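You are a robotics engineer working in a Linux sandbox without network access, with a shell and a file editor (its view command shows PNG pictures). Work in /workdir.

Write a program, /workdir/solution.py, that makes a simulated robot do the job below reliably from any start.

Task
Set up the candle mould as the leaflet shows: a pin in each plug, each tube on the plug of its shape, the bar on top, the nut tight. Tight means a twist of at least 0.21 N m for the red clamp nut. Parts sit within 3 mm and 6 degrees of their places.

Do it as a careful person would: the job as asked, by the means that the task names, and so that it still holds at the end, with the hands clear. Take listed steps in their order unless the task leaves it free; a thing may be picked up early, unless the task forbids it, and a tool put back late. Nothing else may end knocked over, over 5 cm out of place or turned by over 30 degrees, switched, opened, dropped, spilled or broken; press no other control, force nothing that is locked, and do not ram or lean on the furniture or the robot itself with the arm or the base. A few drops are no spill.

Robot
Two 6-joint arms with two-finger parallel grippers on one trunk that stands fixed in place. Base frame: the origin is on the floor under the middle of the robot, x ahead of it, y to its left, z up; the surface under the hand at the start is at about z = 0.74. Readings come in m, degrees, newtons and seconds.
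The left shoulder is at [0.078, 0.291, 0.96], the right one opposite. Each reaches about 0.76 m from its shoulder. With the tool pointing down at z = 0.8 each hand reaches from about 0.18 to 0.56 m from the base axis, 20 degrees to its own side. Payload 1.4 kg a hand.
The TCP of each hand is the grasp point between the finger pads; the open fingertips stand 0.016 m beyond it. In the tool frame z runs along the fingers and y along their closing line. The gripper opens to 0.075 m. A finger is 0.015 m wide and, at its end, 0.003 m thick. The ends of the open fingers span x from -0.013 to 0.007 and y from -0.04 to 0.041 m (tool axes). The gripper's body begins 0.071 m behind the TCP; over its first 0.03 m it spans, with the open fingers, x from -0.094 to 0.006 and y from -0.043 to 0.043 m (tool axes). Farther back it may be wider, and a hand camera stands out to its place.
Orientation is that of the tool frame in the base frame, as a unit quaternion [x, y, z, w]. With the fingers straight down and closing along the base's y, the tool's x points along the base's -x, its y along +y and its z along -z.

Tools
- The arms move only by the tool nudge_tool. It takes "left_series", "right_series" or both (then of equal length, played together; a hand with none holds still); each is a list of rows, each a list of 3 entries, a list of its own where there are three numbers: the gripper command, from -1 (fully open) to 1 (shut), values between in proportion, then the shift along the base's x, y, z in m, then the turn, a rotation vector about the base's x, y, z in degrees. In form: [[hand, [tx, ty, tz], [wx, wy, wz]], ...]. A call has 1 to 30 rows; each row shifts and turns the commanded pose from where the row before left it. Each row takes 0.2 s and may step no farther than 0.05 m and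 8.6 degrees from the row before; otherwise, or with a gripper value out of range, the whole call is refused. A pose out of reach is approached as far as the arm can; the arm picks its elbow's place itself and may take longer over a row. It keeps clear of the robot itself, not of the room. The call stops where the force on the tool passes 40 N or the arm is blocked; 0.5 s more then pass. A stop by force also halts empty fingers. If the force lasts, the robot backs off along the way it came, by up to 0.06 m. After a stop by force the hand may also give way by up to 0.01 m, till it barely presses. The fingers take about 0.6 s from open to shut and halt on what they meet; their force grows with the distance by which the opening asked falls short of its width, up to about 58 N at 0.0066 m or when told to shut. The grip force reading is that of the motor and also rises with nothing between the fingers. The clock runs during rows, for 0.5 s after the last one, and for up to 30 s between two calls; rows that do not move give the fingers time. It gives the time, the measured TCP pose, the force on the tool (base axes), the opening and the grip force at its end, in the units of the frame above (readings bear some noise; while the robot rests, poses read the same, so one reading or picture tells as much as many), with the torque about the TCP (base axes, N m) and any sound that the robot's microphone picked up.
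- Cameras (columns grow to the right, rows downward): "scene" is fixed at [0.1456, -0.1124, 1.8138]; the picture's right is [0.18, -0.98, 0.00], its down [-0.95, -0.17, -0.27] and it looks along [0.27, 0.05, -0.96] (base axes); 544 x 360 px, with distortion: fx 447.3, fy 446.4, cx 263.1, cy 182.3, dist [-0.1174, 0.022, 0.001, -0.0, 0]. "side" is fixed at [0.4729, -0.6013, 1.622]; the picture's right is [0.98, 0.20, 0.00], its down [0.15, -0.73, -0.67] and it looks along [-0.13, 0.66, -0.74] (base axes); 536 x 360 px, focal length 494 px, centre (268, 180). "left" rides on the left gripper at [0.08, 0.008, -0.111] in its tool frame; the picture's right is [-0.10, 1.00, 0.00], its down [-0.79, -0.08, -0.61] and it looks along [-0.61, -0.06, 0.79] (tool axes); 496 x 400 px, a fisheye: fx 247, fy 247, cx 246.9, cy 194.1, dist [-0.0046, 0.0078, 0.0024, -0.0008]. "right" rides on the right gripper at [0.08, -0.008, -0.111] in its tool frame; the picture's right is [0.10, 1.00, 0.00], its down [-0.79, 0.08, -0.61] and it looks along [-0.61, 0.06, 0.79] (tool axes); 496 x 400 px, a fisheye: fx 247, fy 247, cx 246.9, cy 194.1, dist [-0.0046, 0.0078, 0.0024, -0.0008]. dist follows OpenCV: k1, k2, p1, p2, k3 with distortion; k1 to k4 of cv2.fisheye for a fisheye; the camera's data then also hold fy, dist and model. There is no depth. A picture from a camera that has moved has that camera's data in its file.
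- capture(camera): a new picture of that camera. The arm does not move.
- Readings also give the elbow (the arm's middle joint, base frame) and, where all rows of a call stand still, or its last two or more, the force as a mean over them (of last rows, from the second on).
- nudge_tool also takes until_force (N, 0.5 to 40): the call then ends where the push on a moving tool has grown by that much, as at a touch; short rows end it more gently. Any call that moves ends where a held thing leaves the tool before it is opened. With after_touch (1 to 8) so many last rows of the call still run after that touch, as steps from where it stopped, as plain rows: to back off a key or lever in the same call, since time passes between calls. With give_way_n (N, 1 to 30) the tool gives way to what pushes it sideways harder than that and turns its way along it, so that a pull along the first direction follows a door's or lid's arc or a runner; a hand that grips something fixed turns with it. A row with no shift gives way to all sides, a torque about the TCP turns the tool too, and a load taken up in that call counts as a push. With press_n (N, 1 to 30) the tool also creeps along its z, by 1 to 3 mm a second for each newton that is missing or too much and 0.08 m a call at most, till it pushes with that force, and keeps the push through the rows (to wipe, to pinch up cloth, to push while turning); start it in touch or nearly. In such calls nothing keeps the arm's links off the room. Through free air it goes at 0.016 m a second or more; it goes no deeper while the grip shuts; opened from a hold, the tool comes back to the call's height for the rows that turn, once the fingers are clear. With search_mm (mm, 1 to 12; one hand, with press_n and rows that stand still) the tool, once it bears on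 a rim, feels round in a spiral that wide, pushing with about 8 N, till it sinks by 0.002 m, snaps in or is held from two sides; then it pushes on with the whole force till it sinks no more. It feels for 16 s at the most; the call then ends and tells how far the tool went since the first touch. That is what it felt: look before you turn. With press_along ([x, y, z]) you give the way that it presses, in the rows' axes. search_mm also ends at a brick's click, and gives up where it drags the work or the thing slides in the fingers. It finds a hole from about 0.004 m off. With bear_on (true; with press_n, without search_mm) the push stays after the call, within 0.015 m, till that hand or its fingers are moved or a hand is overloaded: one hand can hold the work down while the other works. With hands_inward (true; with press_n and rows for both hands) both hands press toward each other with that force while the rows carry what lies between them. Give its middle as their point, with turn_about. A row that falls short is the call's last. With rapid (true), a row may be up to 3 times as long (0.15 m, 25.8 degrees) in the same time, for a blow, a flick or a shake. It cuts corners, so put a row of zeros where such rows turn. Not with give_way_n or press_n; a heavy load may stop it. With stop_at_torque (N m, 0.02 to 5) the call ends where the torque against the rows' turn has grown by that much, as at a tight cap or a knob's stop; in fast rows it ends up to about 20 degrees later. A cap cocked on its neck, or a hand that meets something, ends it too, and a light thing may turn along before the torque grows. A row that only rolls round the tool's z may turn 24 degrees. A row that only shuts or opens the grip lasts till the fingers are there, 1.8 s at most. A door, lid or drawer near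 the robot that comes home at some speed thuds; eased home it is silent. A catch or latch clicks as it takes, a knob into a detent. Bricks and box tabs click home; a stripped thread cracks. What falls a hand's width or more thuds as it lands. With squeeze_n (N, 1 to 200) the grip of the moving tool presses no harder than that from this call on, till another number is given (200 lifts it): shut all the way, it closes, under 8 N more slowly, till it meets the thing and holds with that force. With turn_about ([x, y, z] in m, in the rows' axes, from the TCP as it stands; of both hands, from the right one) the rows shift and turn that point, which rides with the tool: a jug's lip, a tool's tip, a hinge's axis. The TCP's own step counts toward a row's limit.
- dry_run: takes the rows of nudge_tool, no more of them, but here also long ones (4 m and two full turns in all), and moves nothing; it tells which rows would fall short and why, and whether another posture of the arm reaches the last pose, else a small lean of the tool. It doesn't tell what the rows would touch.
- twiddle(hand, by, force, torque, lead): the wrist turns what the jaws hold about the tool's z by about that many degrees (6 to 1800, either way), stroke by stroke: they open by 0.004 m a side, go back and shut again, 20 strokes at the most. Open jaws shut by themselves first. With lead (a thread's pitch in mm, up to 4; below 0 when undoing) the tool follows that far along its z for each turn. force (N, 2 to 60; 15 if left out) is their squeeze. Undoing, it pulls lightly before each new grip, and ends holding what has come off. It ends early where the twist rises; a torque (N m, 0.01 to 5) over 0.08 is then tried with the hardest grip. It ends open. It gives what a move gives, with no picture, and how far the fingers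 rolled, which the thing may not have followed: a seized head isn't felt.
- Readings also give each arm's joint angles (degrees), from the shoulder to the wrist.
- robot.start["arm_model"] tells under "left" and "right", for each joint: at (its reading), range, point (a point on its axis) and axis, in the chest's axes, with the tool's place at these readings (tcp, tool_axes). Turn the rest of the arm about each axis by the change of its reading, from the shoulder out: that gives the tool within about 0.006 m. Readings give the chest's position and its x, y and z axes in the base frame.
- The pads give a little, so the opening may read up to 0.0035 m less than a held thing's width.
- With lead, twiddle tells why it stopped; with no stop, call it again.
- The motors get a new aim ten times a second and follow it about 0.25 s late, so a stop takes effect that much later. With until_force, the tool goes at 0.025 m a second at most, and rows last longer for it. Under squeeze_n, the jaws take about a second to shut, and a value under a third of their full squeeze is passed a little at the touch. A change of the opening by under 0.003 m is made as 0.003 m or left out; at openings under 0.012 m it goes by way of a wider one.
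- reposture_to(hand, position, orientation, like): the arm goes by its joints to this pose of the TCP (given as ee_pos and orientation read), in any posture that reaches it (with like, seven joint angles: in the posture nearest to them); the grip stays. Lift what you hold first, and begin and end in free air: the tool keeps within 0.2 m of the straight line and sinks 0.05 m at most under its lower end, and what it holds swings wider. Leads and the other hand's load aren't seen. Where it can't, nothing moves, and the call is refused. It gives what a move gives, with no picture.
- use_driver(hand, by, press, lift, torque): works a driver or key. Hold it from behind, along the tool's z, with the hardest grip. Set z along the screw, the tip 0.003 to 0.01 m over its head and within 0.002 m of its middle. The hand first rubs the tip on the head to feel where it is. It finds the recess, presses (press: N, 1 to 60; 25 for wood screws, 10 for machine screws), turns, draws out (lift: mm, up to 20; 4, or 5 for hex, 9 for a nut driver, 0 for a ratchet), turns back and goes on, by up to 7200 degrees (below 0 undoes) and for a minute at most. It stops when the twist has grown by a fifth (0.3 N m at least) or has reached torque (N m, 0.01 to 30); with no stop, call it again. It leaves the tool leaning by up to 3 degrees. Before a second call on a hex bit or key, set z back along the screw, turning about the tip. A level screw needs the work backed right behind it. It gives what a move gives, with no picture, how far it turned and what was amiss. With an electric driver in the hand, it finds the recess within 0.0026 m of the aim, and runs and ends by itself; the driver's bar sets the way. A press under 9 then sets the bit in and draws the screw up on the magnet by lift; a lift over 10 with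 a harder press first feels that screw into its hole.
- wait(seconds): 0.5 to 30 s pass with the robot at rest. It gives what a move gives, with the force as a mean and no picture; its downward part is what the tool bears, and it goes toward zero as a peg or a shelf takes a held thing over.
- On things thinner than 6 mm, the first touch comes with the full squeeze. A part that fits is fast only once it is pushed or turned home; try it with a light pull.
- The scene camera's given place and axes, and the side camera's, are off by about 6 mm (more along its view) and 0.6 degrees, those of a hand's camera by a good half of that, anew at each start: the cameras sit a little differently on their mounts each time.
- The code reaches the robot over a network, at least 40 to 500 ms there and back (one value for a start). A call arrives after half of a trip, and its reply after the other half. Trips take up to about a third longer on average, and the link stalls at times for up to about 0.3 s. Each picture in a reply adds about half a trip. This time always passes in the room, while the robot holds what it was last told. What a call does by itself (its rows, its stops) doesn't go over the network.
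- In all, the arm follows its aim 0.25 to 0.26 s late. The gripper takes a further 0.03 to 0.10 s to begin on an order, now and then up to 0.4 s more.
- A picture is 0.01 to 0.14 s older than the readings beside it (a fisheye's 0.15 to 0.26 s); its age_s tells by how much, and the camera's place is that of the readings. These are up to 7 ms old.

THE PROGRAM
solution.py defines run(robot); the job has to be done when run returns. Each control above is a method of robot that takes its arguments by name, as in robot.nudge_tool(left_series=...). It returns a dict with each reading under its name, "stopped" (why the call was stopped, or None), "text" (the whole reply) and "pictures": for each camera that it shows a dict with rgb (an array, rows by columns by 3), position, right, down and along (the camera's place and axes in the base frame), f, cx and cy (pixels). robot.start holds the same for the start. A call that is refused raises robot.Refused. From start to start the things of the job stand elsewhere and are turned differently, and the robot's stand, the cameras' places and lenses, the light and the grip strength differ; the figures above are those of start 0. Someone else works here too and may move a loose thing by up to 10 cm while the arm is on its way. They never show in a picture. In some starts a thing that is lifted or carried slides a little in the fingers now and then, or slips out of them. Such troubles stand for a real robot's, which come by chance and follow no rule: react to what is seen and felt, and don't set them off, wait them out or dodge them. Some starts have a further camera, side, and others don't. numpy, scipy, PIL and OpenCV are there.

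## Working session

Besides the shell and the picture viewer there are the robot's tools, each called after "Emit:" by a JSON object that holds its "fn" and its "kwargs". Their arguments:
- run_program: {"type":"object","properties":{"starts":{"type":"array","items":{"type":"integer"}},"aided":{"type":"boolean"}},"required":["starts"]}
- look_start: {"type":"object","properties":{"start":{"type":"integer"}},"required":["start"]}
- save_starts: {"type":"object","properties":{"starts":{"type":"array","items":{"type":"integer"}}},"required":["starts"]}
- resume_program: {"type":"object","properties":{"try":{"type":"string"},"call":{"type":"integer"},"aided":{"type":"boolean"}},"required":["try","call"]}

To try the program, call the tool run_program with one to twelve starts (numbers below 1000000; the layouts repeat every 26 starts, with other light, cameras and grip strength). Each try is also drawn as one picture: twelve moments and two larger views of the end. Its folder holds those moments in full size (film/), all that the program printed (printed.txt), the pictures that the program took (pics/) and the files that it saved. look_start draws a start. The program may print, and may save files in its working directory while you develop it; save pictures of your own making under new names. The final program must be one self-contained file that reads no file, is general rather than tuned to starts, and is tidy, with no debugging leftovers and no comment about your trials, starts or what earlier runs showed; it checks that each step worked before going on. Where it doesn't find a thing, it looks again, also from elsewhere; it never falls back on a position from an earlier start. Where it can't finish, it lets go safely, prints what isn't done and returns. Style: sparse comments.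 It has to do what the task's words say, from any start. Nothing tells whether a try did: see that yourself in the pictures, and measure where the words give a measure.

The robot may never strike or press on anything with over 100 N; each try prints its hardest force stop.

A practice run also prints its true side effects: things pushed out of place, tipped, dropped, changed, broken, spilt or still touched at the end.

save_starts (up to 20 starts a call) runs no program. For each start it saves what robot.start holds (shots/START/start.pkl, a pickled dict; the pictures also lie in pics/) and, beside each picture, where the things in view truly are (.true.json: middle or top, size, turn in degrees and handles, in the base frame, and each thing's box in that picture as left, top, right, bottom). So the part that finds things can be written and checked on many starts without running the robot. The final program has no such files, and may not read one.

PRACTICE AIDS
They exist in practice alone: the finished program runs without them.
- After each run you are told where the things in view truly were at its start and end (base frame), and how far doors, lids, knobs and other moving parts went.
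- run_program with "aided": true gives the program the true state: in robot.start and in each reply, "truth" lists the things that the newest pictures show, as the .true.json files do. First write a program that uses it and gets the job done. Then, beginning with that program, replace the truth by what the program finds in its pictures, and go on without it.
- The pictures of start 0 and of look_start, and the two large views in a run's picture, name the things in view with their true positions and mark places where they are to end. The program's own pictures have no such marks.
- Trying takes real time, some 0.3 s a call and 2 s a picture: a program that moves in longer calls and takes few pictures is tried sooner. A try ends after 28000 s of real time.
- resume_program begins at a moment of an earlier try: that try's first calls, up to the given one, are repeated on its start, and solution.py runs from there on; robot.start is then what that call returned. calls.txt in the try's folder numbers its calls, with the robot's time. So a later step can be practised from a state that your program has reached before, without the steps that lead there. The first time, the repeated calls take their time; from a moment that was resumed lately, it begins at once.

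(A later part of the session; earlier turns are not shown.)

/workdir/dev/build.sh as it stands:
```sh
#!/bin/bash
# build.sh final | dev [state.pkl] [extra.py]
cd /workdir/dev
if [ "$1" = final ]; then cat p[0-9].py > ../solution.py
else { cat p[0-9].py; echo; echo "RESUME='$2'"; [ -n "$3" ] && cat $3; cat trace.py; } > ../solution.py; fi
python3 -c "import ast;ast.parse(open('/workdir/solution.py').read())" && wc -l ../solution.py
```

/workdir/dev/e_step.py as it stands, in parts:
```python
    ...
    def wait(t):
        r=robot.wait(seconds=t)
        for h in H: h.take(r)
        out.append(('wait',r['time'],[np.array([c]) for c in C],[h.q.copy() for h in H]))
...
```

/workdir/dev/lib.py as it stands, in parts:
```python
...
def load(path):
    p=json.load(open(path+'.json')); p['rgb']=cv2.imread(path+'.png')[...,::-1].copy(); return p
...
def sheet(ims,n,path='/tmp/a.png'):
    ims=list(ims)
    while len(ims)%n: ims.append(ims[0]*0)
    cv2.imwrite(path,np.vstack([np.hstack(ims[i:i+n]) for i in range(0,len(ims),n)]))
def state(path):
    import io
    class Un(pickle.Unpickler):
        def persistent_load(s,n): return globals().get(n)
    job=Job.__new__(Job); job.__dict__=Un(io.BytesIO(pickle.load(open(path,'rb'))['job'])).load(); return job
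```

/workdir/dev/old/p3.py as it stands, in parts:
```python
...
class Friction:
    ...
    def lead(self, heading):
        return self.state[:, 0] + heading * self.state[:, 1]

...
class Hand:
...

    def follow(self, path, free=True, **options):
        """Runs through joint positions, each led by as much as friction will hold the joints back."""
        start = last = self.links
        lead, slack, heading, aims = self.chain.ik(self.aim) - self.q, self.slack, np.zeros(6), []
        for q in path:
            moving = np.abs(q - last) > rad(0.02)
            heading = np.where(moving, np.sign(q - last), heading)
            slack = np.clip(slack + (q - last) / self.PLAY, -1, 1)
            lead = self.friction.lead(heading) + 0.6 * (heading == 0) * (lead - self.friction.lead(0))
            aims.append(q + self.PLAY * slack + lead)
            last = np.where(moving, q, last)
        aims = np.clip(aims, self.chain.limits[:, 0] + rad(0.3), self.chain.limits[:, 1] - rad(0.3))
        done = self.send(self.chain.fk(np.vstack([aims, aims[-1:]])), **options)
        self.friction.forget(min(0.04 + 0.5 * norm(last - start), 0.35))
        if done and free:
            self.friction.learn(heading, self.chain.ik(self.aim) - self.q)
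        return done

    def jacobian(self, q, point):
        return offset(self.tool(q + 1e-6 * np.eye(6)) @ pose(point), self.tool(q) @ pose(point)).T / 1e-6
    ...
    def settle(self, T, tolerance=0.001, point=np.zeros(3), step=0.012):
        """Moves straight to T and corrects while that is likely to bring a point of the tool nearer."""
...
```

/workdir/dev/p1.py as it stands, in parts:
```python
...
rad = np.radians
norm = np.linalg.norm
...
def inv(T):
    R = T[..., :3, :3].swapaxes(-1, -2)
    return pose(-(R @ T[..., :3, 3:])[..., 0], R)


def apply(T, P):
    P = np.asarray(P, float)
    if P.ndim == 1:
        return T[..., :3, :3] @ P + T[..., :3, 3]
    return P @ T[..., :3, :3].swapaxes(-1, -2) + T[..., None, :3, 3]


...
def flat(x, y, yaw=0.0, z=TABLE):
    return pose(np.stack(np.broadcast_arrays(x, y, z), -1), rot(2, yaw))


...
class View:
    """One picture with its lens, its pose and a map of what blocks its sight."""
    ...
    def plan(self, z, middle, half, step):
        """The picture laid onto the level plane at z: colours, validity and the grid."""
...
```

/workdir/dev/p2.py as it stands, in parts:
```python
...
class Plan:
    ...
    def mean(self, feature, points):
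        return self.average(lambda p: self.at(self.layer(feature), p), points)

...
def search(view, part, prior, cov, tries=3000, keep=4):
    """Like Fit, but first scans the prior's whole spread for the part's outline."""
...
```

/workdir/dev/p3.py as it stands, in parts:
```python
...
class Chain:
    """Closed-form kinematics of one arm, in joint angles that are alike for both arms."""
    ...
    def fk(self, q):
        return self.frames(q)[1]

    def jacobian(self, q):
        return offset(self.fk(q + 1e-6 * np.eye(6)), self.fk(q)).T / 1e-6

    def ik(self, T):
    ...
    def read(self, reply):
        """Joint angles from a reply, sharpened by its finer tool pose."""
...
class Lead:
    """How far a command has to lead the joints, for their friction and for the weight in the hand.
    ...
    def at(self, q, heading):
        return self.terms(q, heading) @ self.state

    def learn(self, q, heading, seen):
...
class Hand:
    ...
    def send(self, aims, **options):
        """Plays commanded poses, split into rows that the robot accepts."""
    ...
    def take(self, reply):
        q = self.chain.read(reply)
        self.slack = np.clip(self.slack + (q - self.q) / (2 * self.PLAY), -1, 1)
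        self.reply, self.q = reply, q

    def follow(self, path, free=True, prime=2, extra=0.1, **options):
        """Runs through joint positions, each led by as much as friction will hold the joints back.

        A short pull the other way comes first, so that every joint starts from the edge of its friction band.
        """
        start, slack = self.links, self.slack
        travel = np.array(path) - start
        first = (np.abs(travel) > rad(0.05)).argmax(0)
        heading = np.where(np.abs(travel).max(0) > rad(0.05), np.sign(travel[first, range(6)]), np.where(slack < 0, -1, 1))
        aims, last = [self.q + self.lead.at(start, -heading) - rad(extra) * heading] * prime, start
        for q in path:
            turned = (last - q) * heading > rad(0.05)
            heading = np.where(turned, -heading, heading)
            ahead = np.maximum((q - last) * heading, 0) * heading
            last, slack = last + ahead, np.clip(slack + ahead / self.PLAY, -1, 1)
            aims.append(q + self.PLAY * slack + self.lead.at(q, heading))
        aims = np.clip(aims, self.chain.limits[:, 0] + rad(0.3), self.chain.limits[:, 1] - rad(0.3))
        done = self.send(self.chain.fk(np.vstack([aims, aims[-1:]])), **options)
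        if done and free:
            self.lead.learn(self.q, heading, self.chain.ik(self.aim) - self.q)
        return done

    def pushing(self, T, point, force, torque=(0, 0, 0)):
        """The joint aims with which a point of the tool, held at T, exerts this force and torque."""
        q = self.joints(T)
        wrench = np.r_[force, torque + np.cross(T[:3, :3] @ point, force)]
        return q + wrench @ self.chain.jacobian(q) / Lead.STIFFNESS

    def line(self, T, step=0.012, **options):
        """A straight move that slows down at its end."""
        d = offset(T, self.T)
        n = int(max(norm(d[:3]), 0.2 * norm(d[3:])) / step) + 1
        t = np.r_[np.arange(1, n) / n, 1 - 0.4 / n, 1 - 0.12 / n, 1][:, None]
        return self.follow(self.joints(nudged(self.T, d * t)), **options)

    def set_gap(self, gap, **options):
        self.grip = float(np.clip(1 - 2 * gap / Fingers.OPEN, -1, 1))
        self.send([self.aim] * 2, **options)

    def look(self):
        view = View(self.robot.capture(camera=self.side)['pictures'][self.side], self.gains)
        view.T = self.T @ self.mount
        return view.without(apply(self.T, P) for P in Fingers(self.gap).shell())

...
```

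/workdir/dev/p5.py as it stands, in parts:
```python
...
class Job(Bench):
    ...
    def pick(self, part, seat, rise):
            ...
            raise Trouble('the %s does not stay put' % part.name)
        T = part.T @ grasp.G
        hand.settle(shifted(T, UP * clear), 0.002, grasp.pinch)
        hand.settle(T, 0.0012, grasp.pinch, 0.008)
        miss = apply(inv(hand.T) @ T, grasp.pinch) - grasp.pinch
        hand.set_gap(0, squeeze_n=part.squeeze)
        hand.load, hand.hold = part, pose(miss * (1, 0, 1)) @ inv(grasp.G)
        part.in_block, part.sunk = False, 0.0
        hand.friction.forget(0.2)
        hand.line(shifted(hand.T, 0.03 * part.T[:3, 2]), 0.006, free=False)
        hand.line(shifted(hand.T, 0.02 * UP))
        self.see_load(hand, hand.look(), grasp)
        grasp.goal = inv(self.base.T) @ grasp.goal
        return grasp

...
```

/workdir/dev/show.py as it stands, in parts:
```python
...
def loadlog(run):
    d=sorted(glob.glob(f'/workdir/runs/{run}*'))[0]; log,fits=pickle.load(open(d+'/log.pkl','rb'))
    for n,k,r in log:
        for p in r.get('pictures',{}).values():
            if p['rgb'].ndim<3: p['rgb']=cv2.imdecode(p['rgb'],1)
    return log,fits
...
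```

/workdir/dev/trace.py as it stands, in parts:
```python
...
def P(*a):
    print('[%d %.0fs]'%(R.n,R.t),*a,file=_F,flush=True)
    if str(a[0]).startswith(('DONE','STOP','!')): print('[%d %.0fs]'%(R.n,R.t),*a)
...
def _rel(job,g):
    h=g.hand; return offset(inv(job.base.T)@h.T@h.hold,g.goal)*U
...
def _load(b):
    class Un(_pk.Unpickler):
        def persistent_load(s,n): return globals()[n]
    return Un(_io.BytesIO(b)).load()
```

```bash
cd /workdir/dev; python3 - <<'EOF'
from show import *
import re
np.set_printoptions(precision=2)
U=np.repeat([1e3,57.3],3)
j=state('/workdir/runs/014_start8/state11.pkl'); h=j.hands[1]
log,fits=loadlog('015_start8')
S=[]
for pat,idx in (('spin -90 0',2),('spin 0 -90',4)):
    L=np.array([np.array(re.search(r'lead \[(.*)\]',l).group(1).split(),float) for l in open('/workdir/runs/015_start8/trace.txt') if pat in l and 'True' in l][:22])
    S.append((rad(L-L.mean(0))@h.chain.jacobian(h.chain.read(log[idx][2])).T)*U)
C=np.stack(S,1).reshape(-1,6)
for lag in (1,2,3): print(lag,np.array([np.corrcoef(C[:-lag,k],C[lag:,k])[0,1] for k in range(6)]))
out=pickle.load(open('/workdir/runs/017_start1/out.pkl','rb'))
st=pickle.load(open('/workdir/shots/1/start.pkl','rb')); ch=Chain(st,'right'); q=rad([7.7,38.6,46.8,59.7,10.1,14.5]); J=ch.jacobian(q)
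c=rad([.21,.85,.45,.42,.3,.3])
C=np.array([J@(o[3]-o[2]*c)*U for o in out]); n=np.array([0,.316,-.614,.403,0,0]); N=np.array([np.degrees(o[3]-o[2]*c)@n/(n@n) for o in out])
print(N.reshape(-1,10))
for lag in (1,2,3): print(lag,np.array([np.corrcoef(C[:-lag,k],C[lag:,k])[0,1] for k in range(6)]),np.corrcoef(N[:-lag],N[lag:])[0,1])
print(C[:,1].reshape(-1,10))
EOF
```

```text
Traceback (most recent call last):
  File "<stdin>", line 5, in <module>
  File "/workdir/dev/lib.py", line 30, in state
    job=Job.__new__(Job); job.__dict__=Un(io.BytesIO(pickle.load(open(path,'rb'))['job'])).load(); return job
                                       ~~~~~~~~~~~~~~~~~~~~~~~~~~~~~~~~~~~~~~~~~~~~~~~~~~~~~~~~^^
_pickle.UnpicklingError: NEWOBJ class argument must be a type, not NoneType
```

```bash
cd /workdir/dev; sed -i 's/def persistent_load(s,n): return globals().get(n)/def persistent_load(s,n): return globals().get(n) or (None if n=="R" else type(n,(),{}))/' lib.py; sed -i 's/def persistent_load(s,n): return globals()\[n\]/def persistent_load(s,n): return globals().get(n) or type(n,(),{})/' trace.py; python3 - <<'EOF'
from show import *
import re
np.set_printoptions(precision=2)
U=np.repeat([1e3,57.3],3)
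j=state('/workdir/runs/014_start8/state11.pkl'); h=j.hands[1]
log,fits=loadlog('015_start8')
S=[]
for pat,idx in (('spin -90 0',2),('spin 0 -90',4)):
    L=np.array([np.array(re.search(r'lead \[(.*)\]',l).group(1).split(),float) for l in open('/workdir/runs/015_start8/trace.txt') if pat in l and 'True' in l][:22])
    S.append((rad(L-L.mean(0))@h.chain.jacobian(h.chain.read(log[idx][2])).T)*U)
C=np.stack(S,1).reshape(-1,6)
for lag in (1,2,3): print(lag,np.array([np.corrcoef(C[:-lag,k],C[lag:,k])[0,1] for k in range(6)]))
out=pickle.load(open('/workdir/runs/017_start1/out.pkl','rb'))
st=pickle.load(open('/workdir/shots/1/start.pkl','rb')); ch=Chain(st,'right'); q=rad([7.7,38.6,46.8,59.7,10.1,14.5]); J=ch.jacobian(q)
c=rad([.21,.85,.45,.42,.3,.3])
C=np.array([J@(o[3]-o[2]*c)*U for o in out]); n=np.array([0,.316,-.614,.403,0,0]); N=np.array([np.degrees(o[3]-o[2]*c)@n/(n@n) for o in out])
print(N.reshape(-1,10))
for lag in (1,2,3): print(lag,np.array([np.corrcoef(C[:-lag,k],C[lag:,k])[0,1] for k in range(6)]),np.corrcoef(N[:-lag],N[lag:])[0,1])
print(C[:,1].reshape(-1,10))
EOF
```

```text
1 [ 0.04  0.27  0.49 -0.04  0.04 -0.06]
2 [ 0.06  0.25  0.09  0.24 -0.05 -0.29]
3 [-0.    0.    0.12 -0.18  0.05 -0.3 ]
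[[ 0.81  1.65  2.16  1.15  1.14  0.68  0.6   0.23  0.58 -0.3 ]
 [ 1.5   0.79  2.28 -0.63  1.05  0.34  1.   -0.08  0.83  0.99]
 [ 1.47  0.12  0.82  0.12  1.05  0.17  0.66 -0.81  0.17 -1.52]
 [ 1.24  1.81  0.73 -0.14  0.96  0.94  0.7  -0.2   1.7  -0.62]
 [-1.35 -1.53  0.13  0.78  0.54  0.16  0.88  1.55  1.36  0.49]
 [ 2.25  1.03  0.05  1.97  1.41  0.18  0.15 -0.52  0.95 -1.19]
 [ 0.84 -0.01  0.01 -1.33  1.42  0.24  0.93 -0.13  1.38  0.26]
 [ 0.6   0.11  0.13  0.18 -0.41  0.53  2.01 -1.05  1.32 -1.42]]
1 [-0.04 -0.05 -0.2   0.08 -0.06 -0.08] -0.019432134923285757
2 [ 0.35 -0.06 -0.03 -0.09 -0.02 -0.13] 0.2469053107808105
3 [-0.24 -0.07 -0.26 -0.09 -0.23  0.04] -0.13172344210079334
[[-0.89 -0.46  0.51  0.11 -0.12 -0.28 -0.36  0.06 -0.13 -0.99]
 [ 1.16  0.9   0.7  -0.05 -0.71  0.71 -0.44  0.19 -0.31 -0.  ]
 [ 2.54  0.8  -0.27 -0.94 -0.67 -0.02 -0.16 -0.15 -0.43 -0.31]
 [ 0.99 -0.99  0.94 -1.02 -0.76  0.02 -0.34  0.15  0.4  -0.46]
 [ 2.28  0.27  0.04  0.19 -0.21  0.36  0.23 -0.02 -0.38 -0.02]
 [ 1.63 -0.23 -0.34 -0.22 -0.72  0.69 -0.49 -0.53  0.2   0.46]
 [ 1.22  0.44  0.64  1.17 -0.48 -0.85 -0.3   0.21 -0.17  0.71]
 [ 2.06 -1.58  0.13 -0.04  0.34  0.45 -0.44  0.74 -0.32  0.45]]
```

```bash
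cd /workdir/dev; python3 - <<'EOF'
s=open('p3.py').read()
a=s.index('    def follow(self'); b=s.index('    def pushing(')
s=s[:a]+'''    def follow(self, path, free=True, **options):
        """Runs through joint positions, each led by as much as friction will hold the joints back."""
        last, slack, still = self.links, self.slack, rad(0.05)
        travel = np.array(path) - last
        first = travel[(np.abs(travel) > still).argmax(0), range(6)]
        heading = np.where(np.where(np.abs(first) > still, first, slack) < 0, -1, 1)
        aims = list(np.linspace(self.chain.ik(self.aim), self.q + self.lead.at(last, heading), 4)[1:3])
        for q in path:
            heading = np.where((last - q) * heading > still, -heading, heading)
            ahead = np.maximum((q - last) * heading, 0) * heading
            last, slack = last + ahead, np.clip(slack + ahead / self.PLAY, -1, 1)
            aims.append(q + self.PLAY * slack + self.lead.at(q, heading))
        aims = np.clip(aims, self.chain.limits[:, 0] + rad(0.3), self.chain.limits[:, 1] - rad(0.3))
        done = self.send(self.chain.fk(np.vstack([aims, aims[-1:]])), **options)
        if done and free and np.abs(travel).max() > rad(2):
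            self.lead.learn(self.q, heading, self.chain.ik(self.aim) - self.q)
        return done

'''+s[b:]
s=s.replace('''    def set_gap(''','''    def settle(self, T, tolerance, point=np.zeros(3), step=0.012):
        """Moves straight to T, and corrects till a point of the tool is near its place there."""
        for _ in range(4):
            if norm((apply(self.T, point) - apply(T, point)) * (1, 1, 0.6)) < tolerance:
                break
            self.line(T, step)

    def set_gap(''')
open('p3.py','w').write(s)
EOF
cat t4.py; time python3 t4.py
```

```text
from lib import *
from multiprocessing import Pool
cv2.setNumThreads(1)
class R: pass
def one(s):
    r=R(); r.start=pickle.load(open(f'../shots/{s}/start.pkl','rb')); H=[Hand(r,k) for k in('left','right')]
    v=View(r.start['pictures']['scene']); th=truth(s); b=Base(); T=detect(v,b,(.52,.05),.22,count=1)[0][1]
    b.T=flat(T[0,3],T[1,3] if s!=21 else -.055,yaw_of(T)%np.pi); L=Leaflet(); L.T=b.T@pose((0,-.135,.005),rot(0,L.LEAN)); t0=time.time()
    tubes=make_tubes(); bar,nut,block=Bar(),Nut(),Block(); pins=[]
    for t in th:
        T=flat(*t['centre'][:2],rad(t['yaw']))
        for p in tubes+[bar,nut]:
            if p.name.split()[0] in t['name']: p.T=T
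        if t['name']=='wick pin': p=Pin(); p.T=flat(*t['centre'][:2],0,.748); pins.append(p)
    c=np.array([p.T[:3,3] for p in pins]); d=np.linalg.svd(c-c.mean(0))[2][0]; block.T=flat(*c.mean(0)[:2],np.arctan2(d[1],d[0])); pins.sort(key=lambda p:p.T[0,3])
    things=[p for p in [b,L,block,bar,nut]+tubes+pins if p.T is not None]
    out=f'{s:2d} '
    for h in H:
        try: viewpoints(h,b,things)
        except Trouble as e: out+=str(e)
    for p,x,z,rise in [(p,x,.02,.04) for p,x in zip(pins,Base.SEATS)]+[(tubes[k],Base.SEATS[k],.0198,.105) for k in(1,2,0,3)]+[(bar,0,.09,.035),(nut,0,.105,.03)]:
        if p.T is None: out+=' | ?'; continue
        g=min([best_grasp(h,p,b.T@pose((x,0,z)),rise,[o for o in things if o is not p]) for h in H],key=lambda g:g.cost)
        out+=' | %s%s %.1f %.0f'%(p.name[:2],g.hand.side[0].upper(),g.cost,np.degrees(np.arccos(-g.G[2,2]))); p.T=b.T@pose((x,0,z))
    return out+' %.0fs'%(time.time()-t0)
with Pool(2) as p:
    for r in p.imap(one,range(26)): print(r)
 0  | piL 1.6 30 | piL 1.6 35 | piR 1.5 35 | piR 1.2 30 | sqL 1.4 15 | ovL 2.8 30 | roL 2.2 20 | heL 1.5 20 | baL 2.6 10 | nuL 4.2 35 3s
 1  | piR 1.3 35 | piR 1.5 35 | piR 1.3 30 | piR 1.1 25 | sqL 2.3 30 | ovR 2.7 40 | roL 1.9 30 | heL 4.5 40 | baR 2.9 15 | nuR 2.3 15 3s
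 2  | piL 1.5 35 | piL 1.7 35 | piR 1.4 35 | piR 1.1 30 | sqL 3.1 35 | ovL 6.5 30 | roL 2.0 25 | heL 3.1 35 | baL 3.8 30 | nuR 4.6 35 3s
 3  | piR 1.6 40 | piR 1.7 35 | piR 1.4 35 | piR 1.2 30 | sqL 3.7 30 | ovR 6.7 40 | roL 2.1 30 | heR 3.0 45 | baR 4.0 35 | nuR 3.2 30 2s
 4  | piL 1.6 40 | piL 1.7 35 | piL 1.5 35 | piR 1.2 30 | sqL inf 20 | ovR 2.9 40 | roL 6.4 55 | heL 5.0 55 | baL inf 20 | nuL inf 20 3s
 5  | piL 1.5 35 | piL 1.7 40 | piR 1.4 35 | piR 1.1 30 | sqL 1.9 20 | ovL 2.3 25 | roL 1.7 20 | heL 2.1 30 | baL 2.8 15 | nuR 3.1 25 3s
 6  | piR 1.7 40 | piR 1.7 35 | piR 1.3 35 | piR 1.1 30 | sqL 2.1 25 | ovR 2.8 40 | roL 1.6 20 | heL 2.5 35 | baL 3.1 20 | nuL 2.5 20 3s
 7  | piL 1.6 35 | piR 1.8 35 | piR 1.4 35 | piR 1.1 25 | sqL 1.5 20 | ovL 5.0 40 | roL 2.1 25 | heL 2.2 30 | baL 2.8 20 | nuL 6.6 35 3s
 8  | piR 1.4 35 | piR 1.6 35 | piR 1.3 35 | piR 1.0 25 | sqL 2.3 25 | ovL 2.9 35 | roL 1.6 20 | heR 2.1 35 | baR 3.0 20 | nuR 2.6 20 3s
 9  | piL 1.5 35 | piL 1.7 35 | piR 1.4 35 | piR 1.1 25 | sqL 1.6 20 | ovL 3.1 30 | roL 2.0 25 | heR 2.1 35 | baL 3.0 20 | nuR 3.1 25 3s
10  | piR 1.7 40 | piR 1.7 35 | piR 1.4 35 | piR 1.1 30 | sqL 3.3 35 | ovL inf 20 | roL 2.1 30 | heR 3.7 50 | baR 3.9 35 | nuL inf 20 2s
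11  | piL 1.5 35 | piL 1.6 35 | piR 1.4 35 | piR 1.1 25 | sqL 1.6 20 | ovL 2.6 25 | roL 1.5 15 | heL 2.2 30 | baL 4.2 10 | nuL 2.3 15 3s
12  | piL 1.5 35 | piL 1.6 35 | piR 1.5 35 | piR 1.2 30 | sqL 1.6 15 | ovL 2.1 20 | roL 1.7 20 | heL 1.7 25 | baL 2.9 10 | nuL 3.3 30 3s
13  | piL 1.8 40 | piL 2.1 45 | piR 1.6 40 | piR 1.4 35 | sqL 2.6 30 | ovL inf 20 | roL 1.9 25 | heL 2.7 35 | baL 3.8 30 | nuL 2.8 20 2s
14  | piR 1.6 40 | piR 1.6 35 | piR 1.4 35 | piR 1.1 30 | sqL 3.1 40 | ovL 3.9 40 | roL 1.9 25 | heR 2.6 40 | baR 4.7 35 | nuR 4.3 35 2s
15  | piR 1.6 40 | piR 1.7 35 | piR 1.4 35 | piR 1.1 30 | sqL 1.8 20 | ovL 3.0 30 | roL 1.5 20 | heL 2.0 30 | baL 2.7 15 | nuR 2.9 25 3s
16  | piL 1.4 35 | piL 1.6 35 | piR 1.5 35 | piR 1.1 25 | sqL 1.7 20 | ovL 2.4 25 | roL 1.8 25 | heL 2.1 30 | baL 2.7 15 | nuR 6.1 35 3s
17  | piR 1.6 35 | piR 1.7 35 | piR 1.4 35 | piR 1.1 25 | sqL 1.5 20 | ovL 2.6 30 | roL 1.4 20 | heL 2.1 30 | baL 2.9 15 | nuL 5.1 30 3s
18  | piL 1.3 35 | piL 1.5 35 | piL 1.7 40 | piR 1.8 40 | sqL inf 20 | ovL 2.6 20 | roL 1.9 20 | heL 2.1 25 | baL 3.8 10 | nuL 2.4 15 2s
19  | piL 2.3 45 | piL 2.0 40 | piR 1.6 35 | piR 1.1 25 | sqL inf 20 | ovL 2.9 40 | roL 6.6 55 | heL 4.7 50 | baL inf 20 | nuR 5.3 40 2s
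20  | piR 1.6 40 | piR 1.6 35 | piR 1.3 35 | piR 1.1 30 | sqL 3.2 35 | ovR 6.0 45 | roL 2.1 30 | heR 2.3 35 | baR 4.4 35 | nuL inf 20 2s
21  | piR 1.3 30 | piR 1.4 30 | piR 1.3 30 | piR 1.1 30 | sqL 2.2 30 | ovR 3.8 40 | roL 1.5 25 | heL 4.2 45 | baR 2.8 15 | nuR 2.3 15 3s
22  | piR 1.6 40 | piR 1.8 35 | piR 1.4 35 | piR 1.2 30 | sqL 1.7 15 | ovL 2.4 25 | roL 1.6 20 | heL 2.1 25 | baL 2.5 15 | nuR 3.1 25 3s
23  | piR 1.7 40 | piR 1.7 35 | piR 1.4 35 | piR 1.1 30 | sqL 3.0 30 | ovR 4.1 40 | roL 2.2 30 | heL 3.7 40 | baR 4.1 35 | nuR 3.2 30 2s
24  | piL 1.7 40 | piL 1.8 40 | piR 1.6 40 | piR 1.4 35 | sqL 2.5 25 | ovL 2.4 30 | roL 2.1 25 | heL 2.3 30 | baL 3.5 20 | nuL 3.4 30 2s
25  | piR 1.4 35 | piR 1.6 30 | piR 1.3 30 | piR 1.0 25 | sqL 5.8 35 | ovL 2.7 35 | roL 1.6 20 | heL 2.7 35 | baR 2.8 20 | nuR 2.4 20 3s
real	0m47.033s
user	1m31.295s
sys	0m0.511s
```

```bash
cd /workdir/dev; python3 - <<'EOF'
from lib import *
ims=[]
for s in (4,10,13,18,19,20):
    st=pickle.load(open(f'../shots/{s}/start.pkl','rb')); v=View(st['pictures']['scene'])
    col,val,grid=v.plan(0.76,(0.5,0.0),0.45,0.0015)
    im=np.ascontiguousarray(col[::-1,::-1,::-1].clip(0,255).astype(np.uint8))
    for side in ('left','right'):
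        r=Chain(st,side).root; c=(int((0.45-r[1])/0.0015),int((0.95-r[0])/0.0015))
        for R in (0.51,0.6,0.68): cv2.circle(im,c,int(R/0.0015),(0,255,255) if side=='left' else (255,255,0),1)
    cv2.putText(im,str(s),(5,25),0,.9,(0,0,255),2); ims.append(im[60:560])
sheet(ims,3)
EOF
```

```text
(no output)
```

View /tmp/a.png

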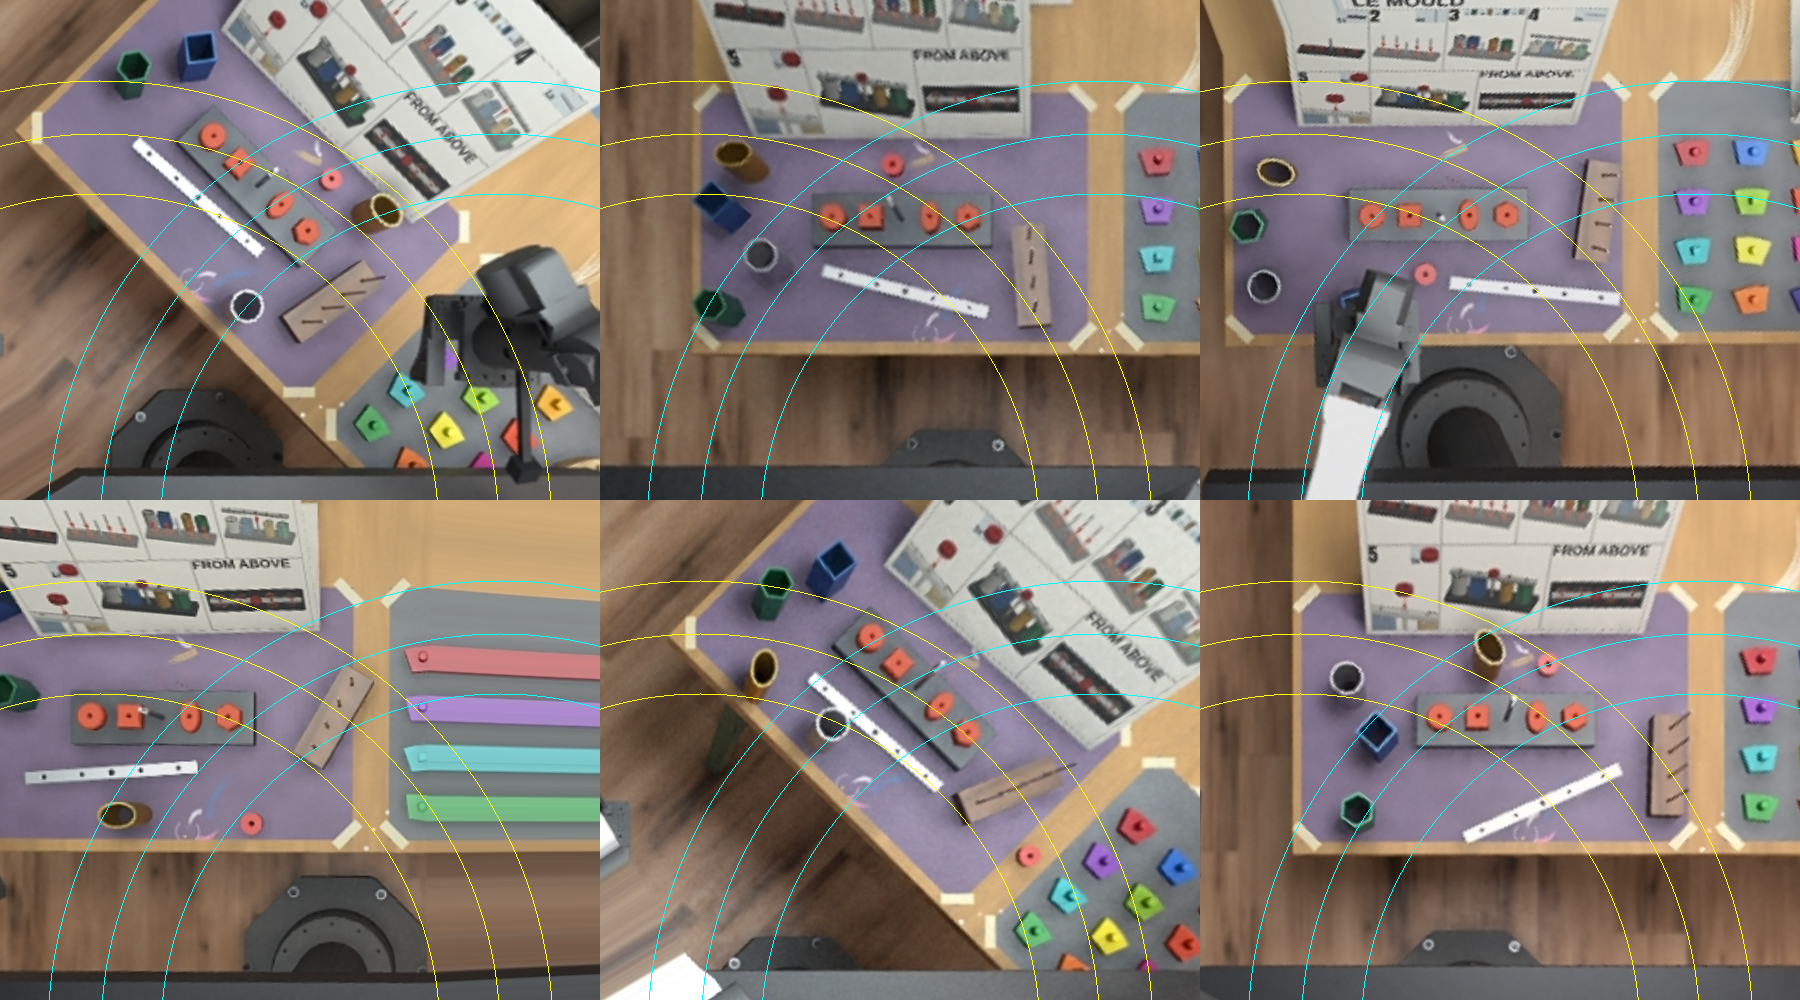

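```bash
cd /workdir/dev; sed -i 's/hand.friction.forget(0.2)/pass/' p5.py; cat > x_nut3.py <<'EOF'
WATCH=('nut','wick bar','base')
def spin(self, grasp, a0, a1, height, press, step=8, **opt):
    hand=grasp.hand
    n=int(abs(a1-a0)/step)+2
    path=[hand.pushing(self.base.T @ flat(0,0,rad(a),height) @ grasp.goal @ inv(hand.hold), hand.hold[:3,3], (0,0,-press)) for a in np.linspace(a0,a1,n)[1:]]
    ok=hand.follow(path+path[-1:]*2, free=False, **opt)
    lead=hand.chain.ik(hand.aim)-hand.q
    P('  spin',a0,a1,ok,_rel(self,grasp),'F',hand.reply[hand.side+'_ft_force'],'T',hand.reply[hand.side+'_wrist_torque'])
def finish(self):
    grasp=self.grasp; hand=grasp.hand
    for h in self.hands:
        h.lead=Lead(h.chain)
    hand.take(R.wait(seconds=0.5)); hand.aim=hand.chain.fk(hand.q+rad([0.1,0.8,-0.4,0.4,1.,2.1])); hand.grip=1
    for rep in range(3):
        hand.follow([hand.links],free=False)
        hand.set_gap(0.04)
        spin(self,grasp,-90,0,0.001,0,7.5)
        hand.set_gap(0,squeeze_n=40)
        for a in range(0,-90,-10):
            spin(self,grasp,a,a-10,0.001,0,2.5)
            hand.look()
Job.finish=finish
EOF
./build.sh dev /workdir/runs/014_start8/state11.pkl x_nut3.py
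```

```text
1549 ../solution.py
```

Emit:
{"fn": "resume_program", "kwargs": {"try": "015_start8", "call": 468, "aided": true}}

```text
start 8: the program ran to its end; ended at 933 s after 0 calls; force stops 0; side effects: mould nut is still touched; picture: runs/018_start8/film.png
truly, at the start (base frame, m): wick pin middle [0.364, -0.192, 0.793], turned -102.0 degrees; wick pin middle [0.399, -0.199, 0.793], turned -102.0 degrees; wick pin middle [0.434, -0.207, 0.793], turned -102.0 degrees; wick pin middle [0.47, -0.214, 0.793], turned -102.0 degrees; round mould tube middle [0.432, 0.268, 0.775], turned 111.0 degrees; square mould tube middle [0.552, 0.245, 0.775], turned -58.0 degrees; oval mould tube middle [0.553, 0.171, 0.775], turned -105.0 degrees; hexagonal mould tube middle [0.351, 0.221, 0.775], turned -87.0 degrees; wick bar middle [0.352, 0.035, 0.745], turned -83.0 degrees; red clamp nut middle [0.541, -0.261, 0.747], turned 30.0 degrees; orange ring tile middle [0.349, -0.477, 0.754], turned -82.0 degrees; green ring tile middle [0.349, -0.389, 0.754], turned -98.0 degrees; indigo ring tile middle [0.349, -0.565, 0.754], turned -82.0 degrees; yellow ring tile middle [0.423, -0.477, 0.754], turned -98.0 degrees; teal ring tile middle [0.423, -0.389, 0.754], turned -86.0 degrees; magenta ring tile middle [0.423, -0.565, 0.754], turned -98.0 degrees
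truly, at the end (base frame, m): wick pin middle [0.477, -0.105, 0.805], turned -60.0 degrees; wick pin middle [0.478, -0.048, 0.805], turned -76.0 degrees; wick pin middle [0.482, 0.039, 0.805], turned -73.0 degrees; wick pin middle [0.482, 0.094, 0.805], turned -97.0 degrees; round mould tube middle [0.48, 0.095, 0.795], turned 22.0 degrees; square mould tube middle [0.48, 0.039, 0.795], turned -91.0 degrees; oval mould tube middle [0.479, -0.049, 0.795], turned -90.0 degrees; hexagonal mould tube middle [0.479, -0.105, 0.795], turned -92.0 degrees; wick bar middle [0.479, -0.005, 0.835], turned -93.0 degrees; red clamp nut middle [0.48, -0.005, 0.847], turned 96.0 degrees; candle mould base middle [0.48, -0.005, 0.796], turned -90.0 degrees; leaflet middle [0.709, 0.018, 0.873], turned -89.0 degrees; wick pin block middle [0.415, -0.203, 0.753], turned -103.0 degrees; violet ring tile middle [0.497, -0.389, 0.754], turned -90.0 degrees; teal ring tile middle [0.423, -0.389, 0.754], turned -86.0 degrees; red ring tile middle [0.571, -0.389, 0.754], turned -86.0 degrees
st recent call last):
  File "solution.py", line 1531, in run
    P('==== step',i,f.__name__,a); _pk.dump(dict(step=i,n=R.n,job=_dump(job.__dict__)),open('state%d.pkl'%i,'wb'))
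                                                                  ~~~~~^^^^^^^^^^^^^^
  File "solution.py", line 1545, in _dump
    b=_io.BytesIO(); Pk(b).dump(o); return b.getvalue()
                     ~~~~~~~~~~^^^
_pickle.PicklingError: Can't pickle <class '<run_path>.Friction'>: import of module '<run_path>' failed
```

```bash
cd /workdir; ls -la dev; wc -l dev/*.py
```

```text
total 264
drwxr-xr-x 3 agent agent  4096 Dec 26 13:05 .
drwxr-xr-x 7 agent agent  4096 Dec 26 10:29 ..
-rw-r--r-- 1 agent agent   807 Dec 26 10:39 a1.py
-rw-r--r-- 1 agent agent  2841 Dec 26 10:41 arm0.py
-rw-r--r-- 1 agent agent   464 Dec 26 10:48 armcal.py
-rw-r--r-- 1 agent agent  2437 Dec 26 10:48 armcal2.py
-rw-r--r-- 1 agent agent  2492 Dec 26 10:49 armcal3.py
-rw-r--r-- 1 agent agent  1179 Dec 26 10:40 b1.py
-rw-r--r-- 1 agent agent  5531 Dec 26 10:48 basegeo.py
-rwxr-xr-x 1 agent agent   334 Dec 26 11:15 build.sh
-rw-r--r-- 1 agent agent  1854 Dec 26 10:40 cam.py
-rw-r--r-- 1 agent agent  2215 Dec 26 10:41 e_cal.py
-rw-r--r-- 1 agent agent  1385 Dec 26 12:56 e_prime.py
-rw-r--r-- 1 agent agent  1215 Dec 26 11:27 e_step.py
-rw-r--r-- 1 agent agent  1072 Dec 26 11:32 e_step2.py
-rw-r--r-- 1 agent agent  1780 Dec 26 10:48 edge.py
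-rw-r--r-- 1 agent agent  2239 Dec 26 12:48 f1.py
-rw-r--r-- 1 agent agent  1771 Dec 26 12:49 f2.py
-rw-r--r-- 1 agent agent  3314 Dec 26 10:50 fing.py
-rw-r--r-- 1 agent agent   904 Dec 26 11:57 k1.py
-rw-r--r-- 1 agent agent   903 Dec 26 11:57 k2.py
-rw-r--r-- 1 agent agent   758 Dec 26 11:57 k3.py
-rw-r--r-- 1 agent agent  1590 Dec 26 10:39 kin.py
-rw-r--r-- 1 agent agent  1857 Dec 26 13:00 lib.py
-rw-r--r-- 1 agent agent   996 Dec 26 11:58 n1.py
drwxr-xr-x 2 agent agent  4096 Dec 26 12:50 old
-rw-r--r-- 1 agent agent  6542 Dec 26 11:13 p1.py
-rw-r--r-- 1 agent agent 22499 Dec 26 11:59 p2.py
-rw-r--r-- 1 agent agent 15686 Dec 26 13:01 p3.py
-rw-r--r-- 1 agent agent  6494 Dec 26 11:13 p4.py
-rw-r--r-- 1 agent agent 13674 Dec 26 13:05 p5.py
-rw-r--r-- 1 agent agent   934 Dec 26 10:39 plot.py
-rw-r--r-- 1 agent agent   403 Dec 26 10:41 rec.py
-rw-r--r-- 1 agent agent  1709 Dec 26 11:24 show.py
-rw-r--r-- 1 agent agent   806 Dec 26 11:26 sv1.py
-rw-r--r-- 1 agent agent   553 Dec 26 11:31 sv2.py
-rw-r--r-- 1 agent agent   673 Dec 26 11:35 sv3.py
-rw-r--r-- 1 agent agent   825 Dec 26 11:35 sv4.py
-rw-r--r-- 1 agent agent  1393 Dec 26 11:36 sv5.py
-rw-r--r-- 1 agent agent  1173 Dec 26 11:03 t1.py
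-rw-r--r-- 1 agent agent  2166 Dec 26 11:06 t2.py
-rw-r--r-- 1 agent agent  2853 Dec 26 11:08 t3.py
-rw-r--r-- 1 agent agent  1679 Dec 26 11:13 t4.py
-rw-r--r-- 1 agent agent  4582 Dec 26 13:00 trace.py
-rw-r--r-- 1 agent agent  1375 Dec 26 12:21 x_bar.py
-rw-r--r-- 1 agent agent  1091 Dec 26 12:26 x_nut.py
-rw-r--r-- 1 agent agent   973 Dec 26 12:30 x_nut2.py
-rw-r--r-- 1 agent agent  1041 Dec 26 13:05 x_nut3.py
-rw-r--r-- 1 agent agent  1369 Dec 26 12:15 x_under.py
-rw-r--r-- 1 agent agent   609 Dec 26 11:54 z1.py
-rw-r--r-- 1 agent agent   440 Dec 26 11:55 z2.py
    16 dev/a1.py
    49 dev/arm0.py
     7 dev/armcal.py
    37 dev/armcal2.py
    38 dev/armcal3.py
    27 dev/b1.py
    86 dev/basegeo.py
    37 dev/cam.py
    42 dev/e_cal.py
    26 dev/e_prime.py
    27 dev/e_step.py
    19 dev/e_step2.py
    30 dev/edge.py
    33 dev/f1.py
    38 dev/f2.py
    48 dev/fing.py
    17 dev/k1.py
    16 dev/k2.py
     7 dev/k3.py
    35 dev/kin.py
    30 dev/lib.py
    15 dev/n1.py
   192 dev/p1.py
   511 dev/p2.py
   305 dev/p3.py
   116 dev/p4.py
   314 dev/p5.py
    16 dev/plot.py
    11 dev/rec.py
    25 dev/show.py
    16 dev/sv1.py
    11 dev/sv2.py
    12 dev/sv3.py
    15 dev/sv4.py
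    22 dev/sv5.py
    18 dev/t1.py
    36 dev/t2.py
    38 dev/t3.py
    27 dev/t4.py
    87 dev/trace.py
    38 dev/x_bar.py
    27 dev/x_nut.py
    20 dev/x_nut2.py
    22 dev/x_nut3.py
    27 dev/x_under.py
     9 dev/z1.py
    11 dev/z2.py
  2606 total
```

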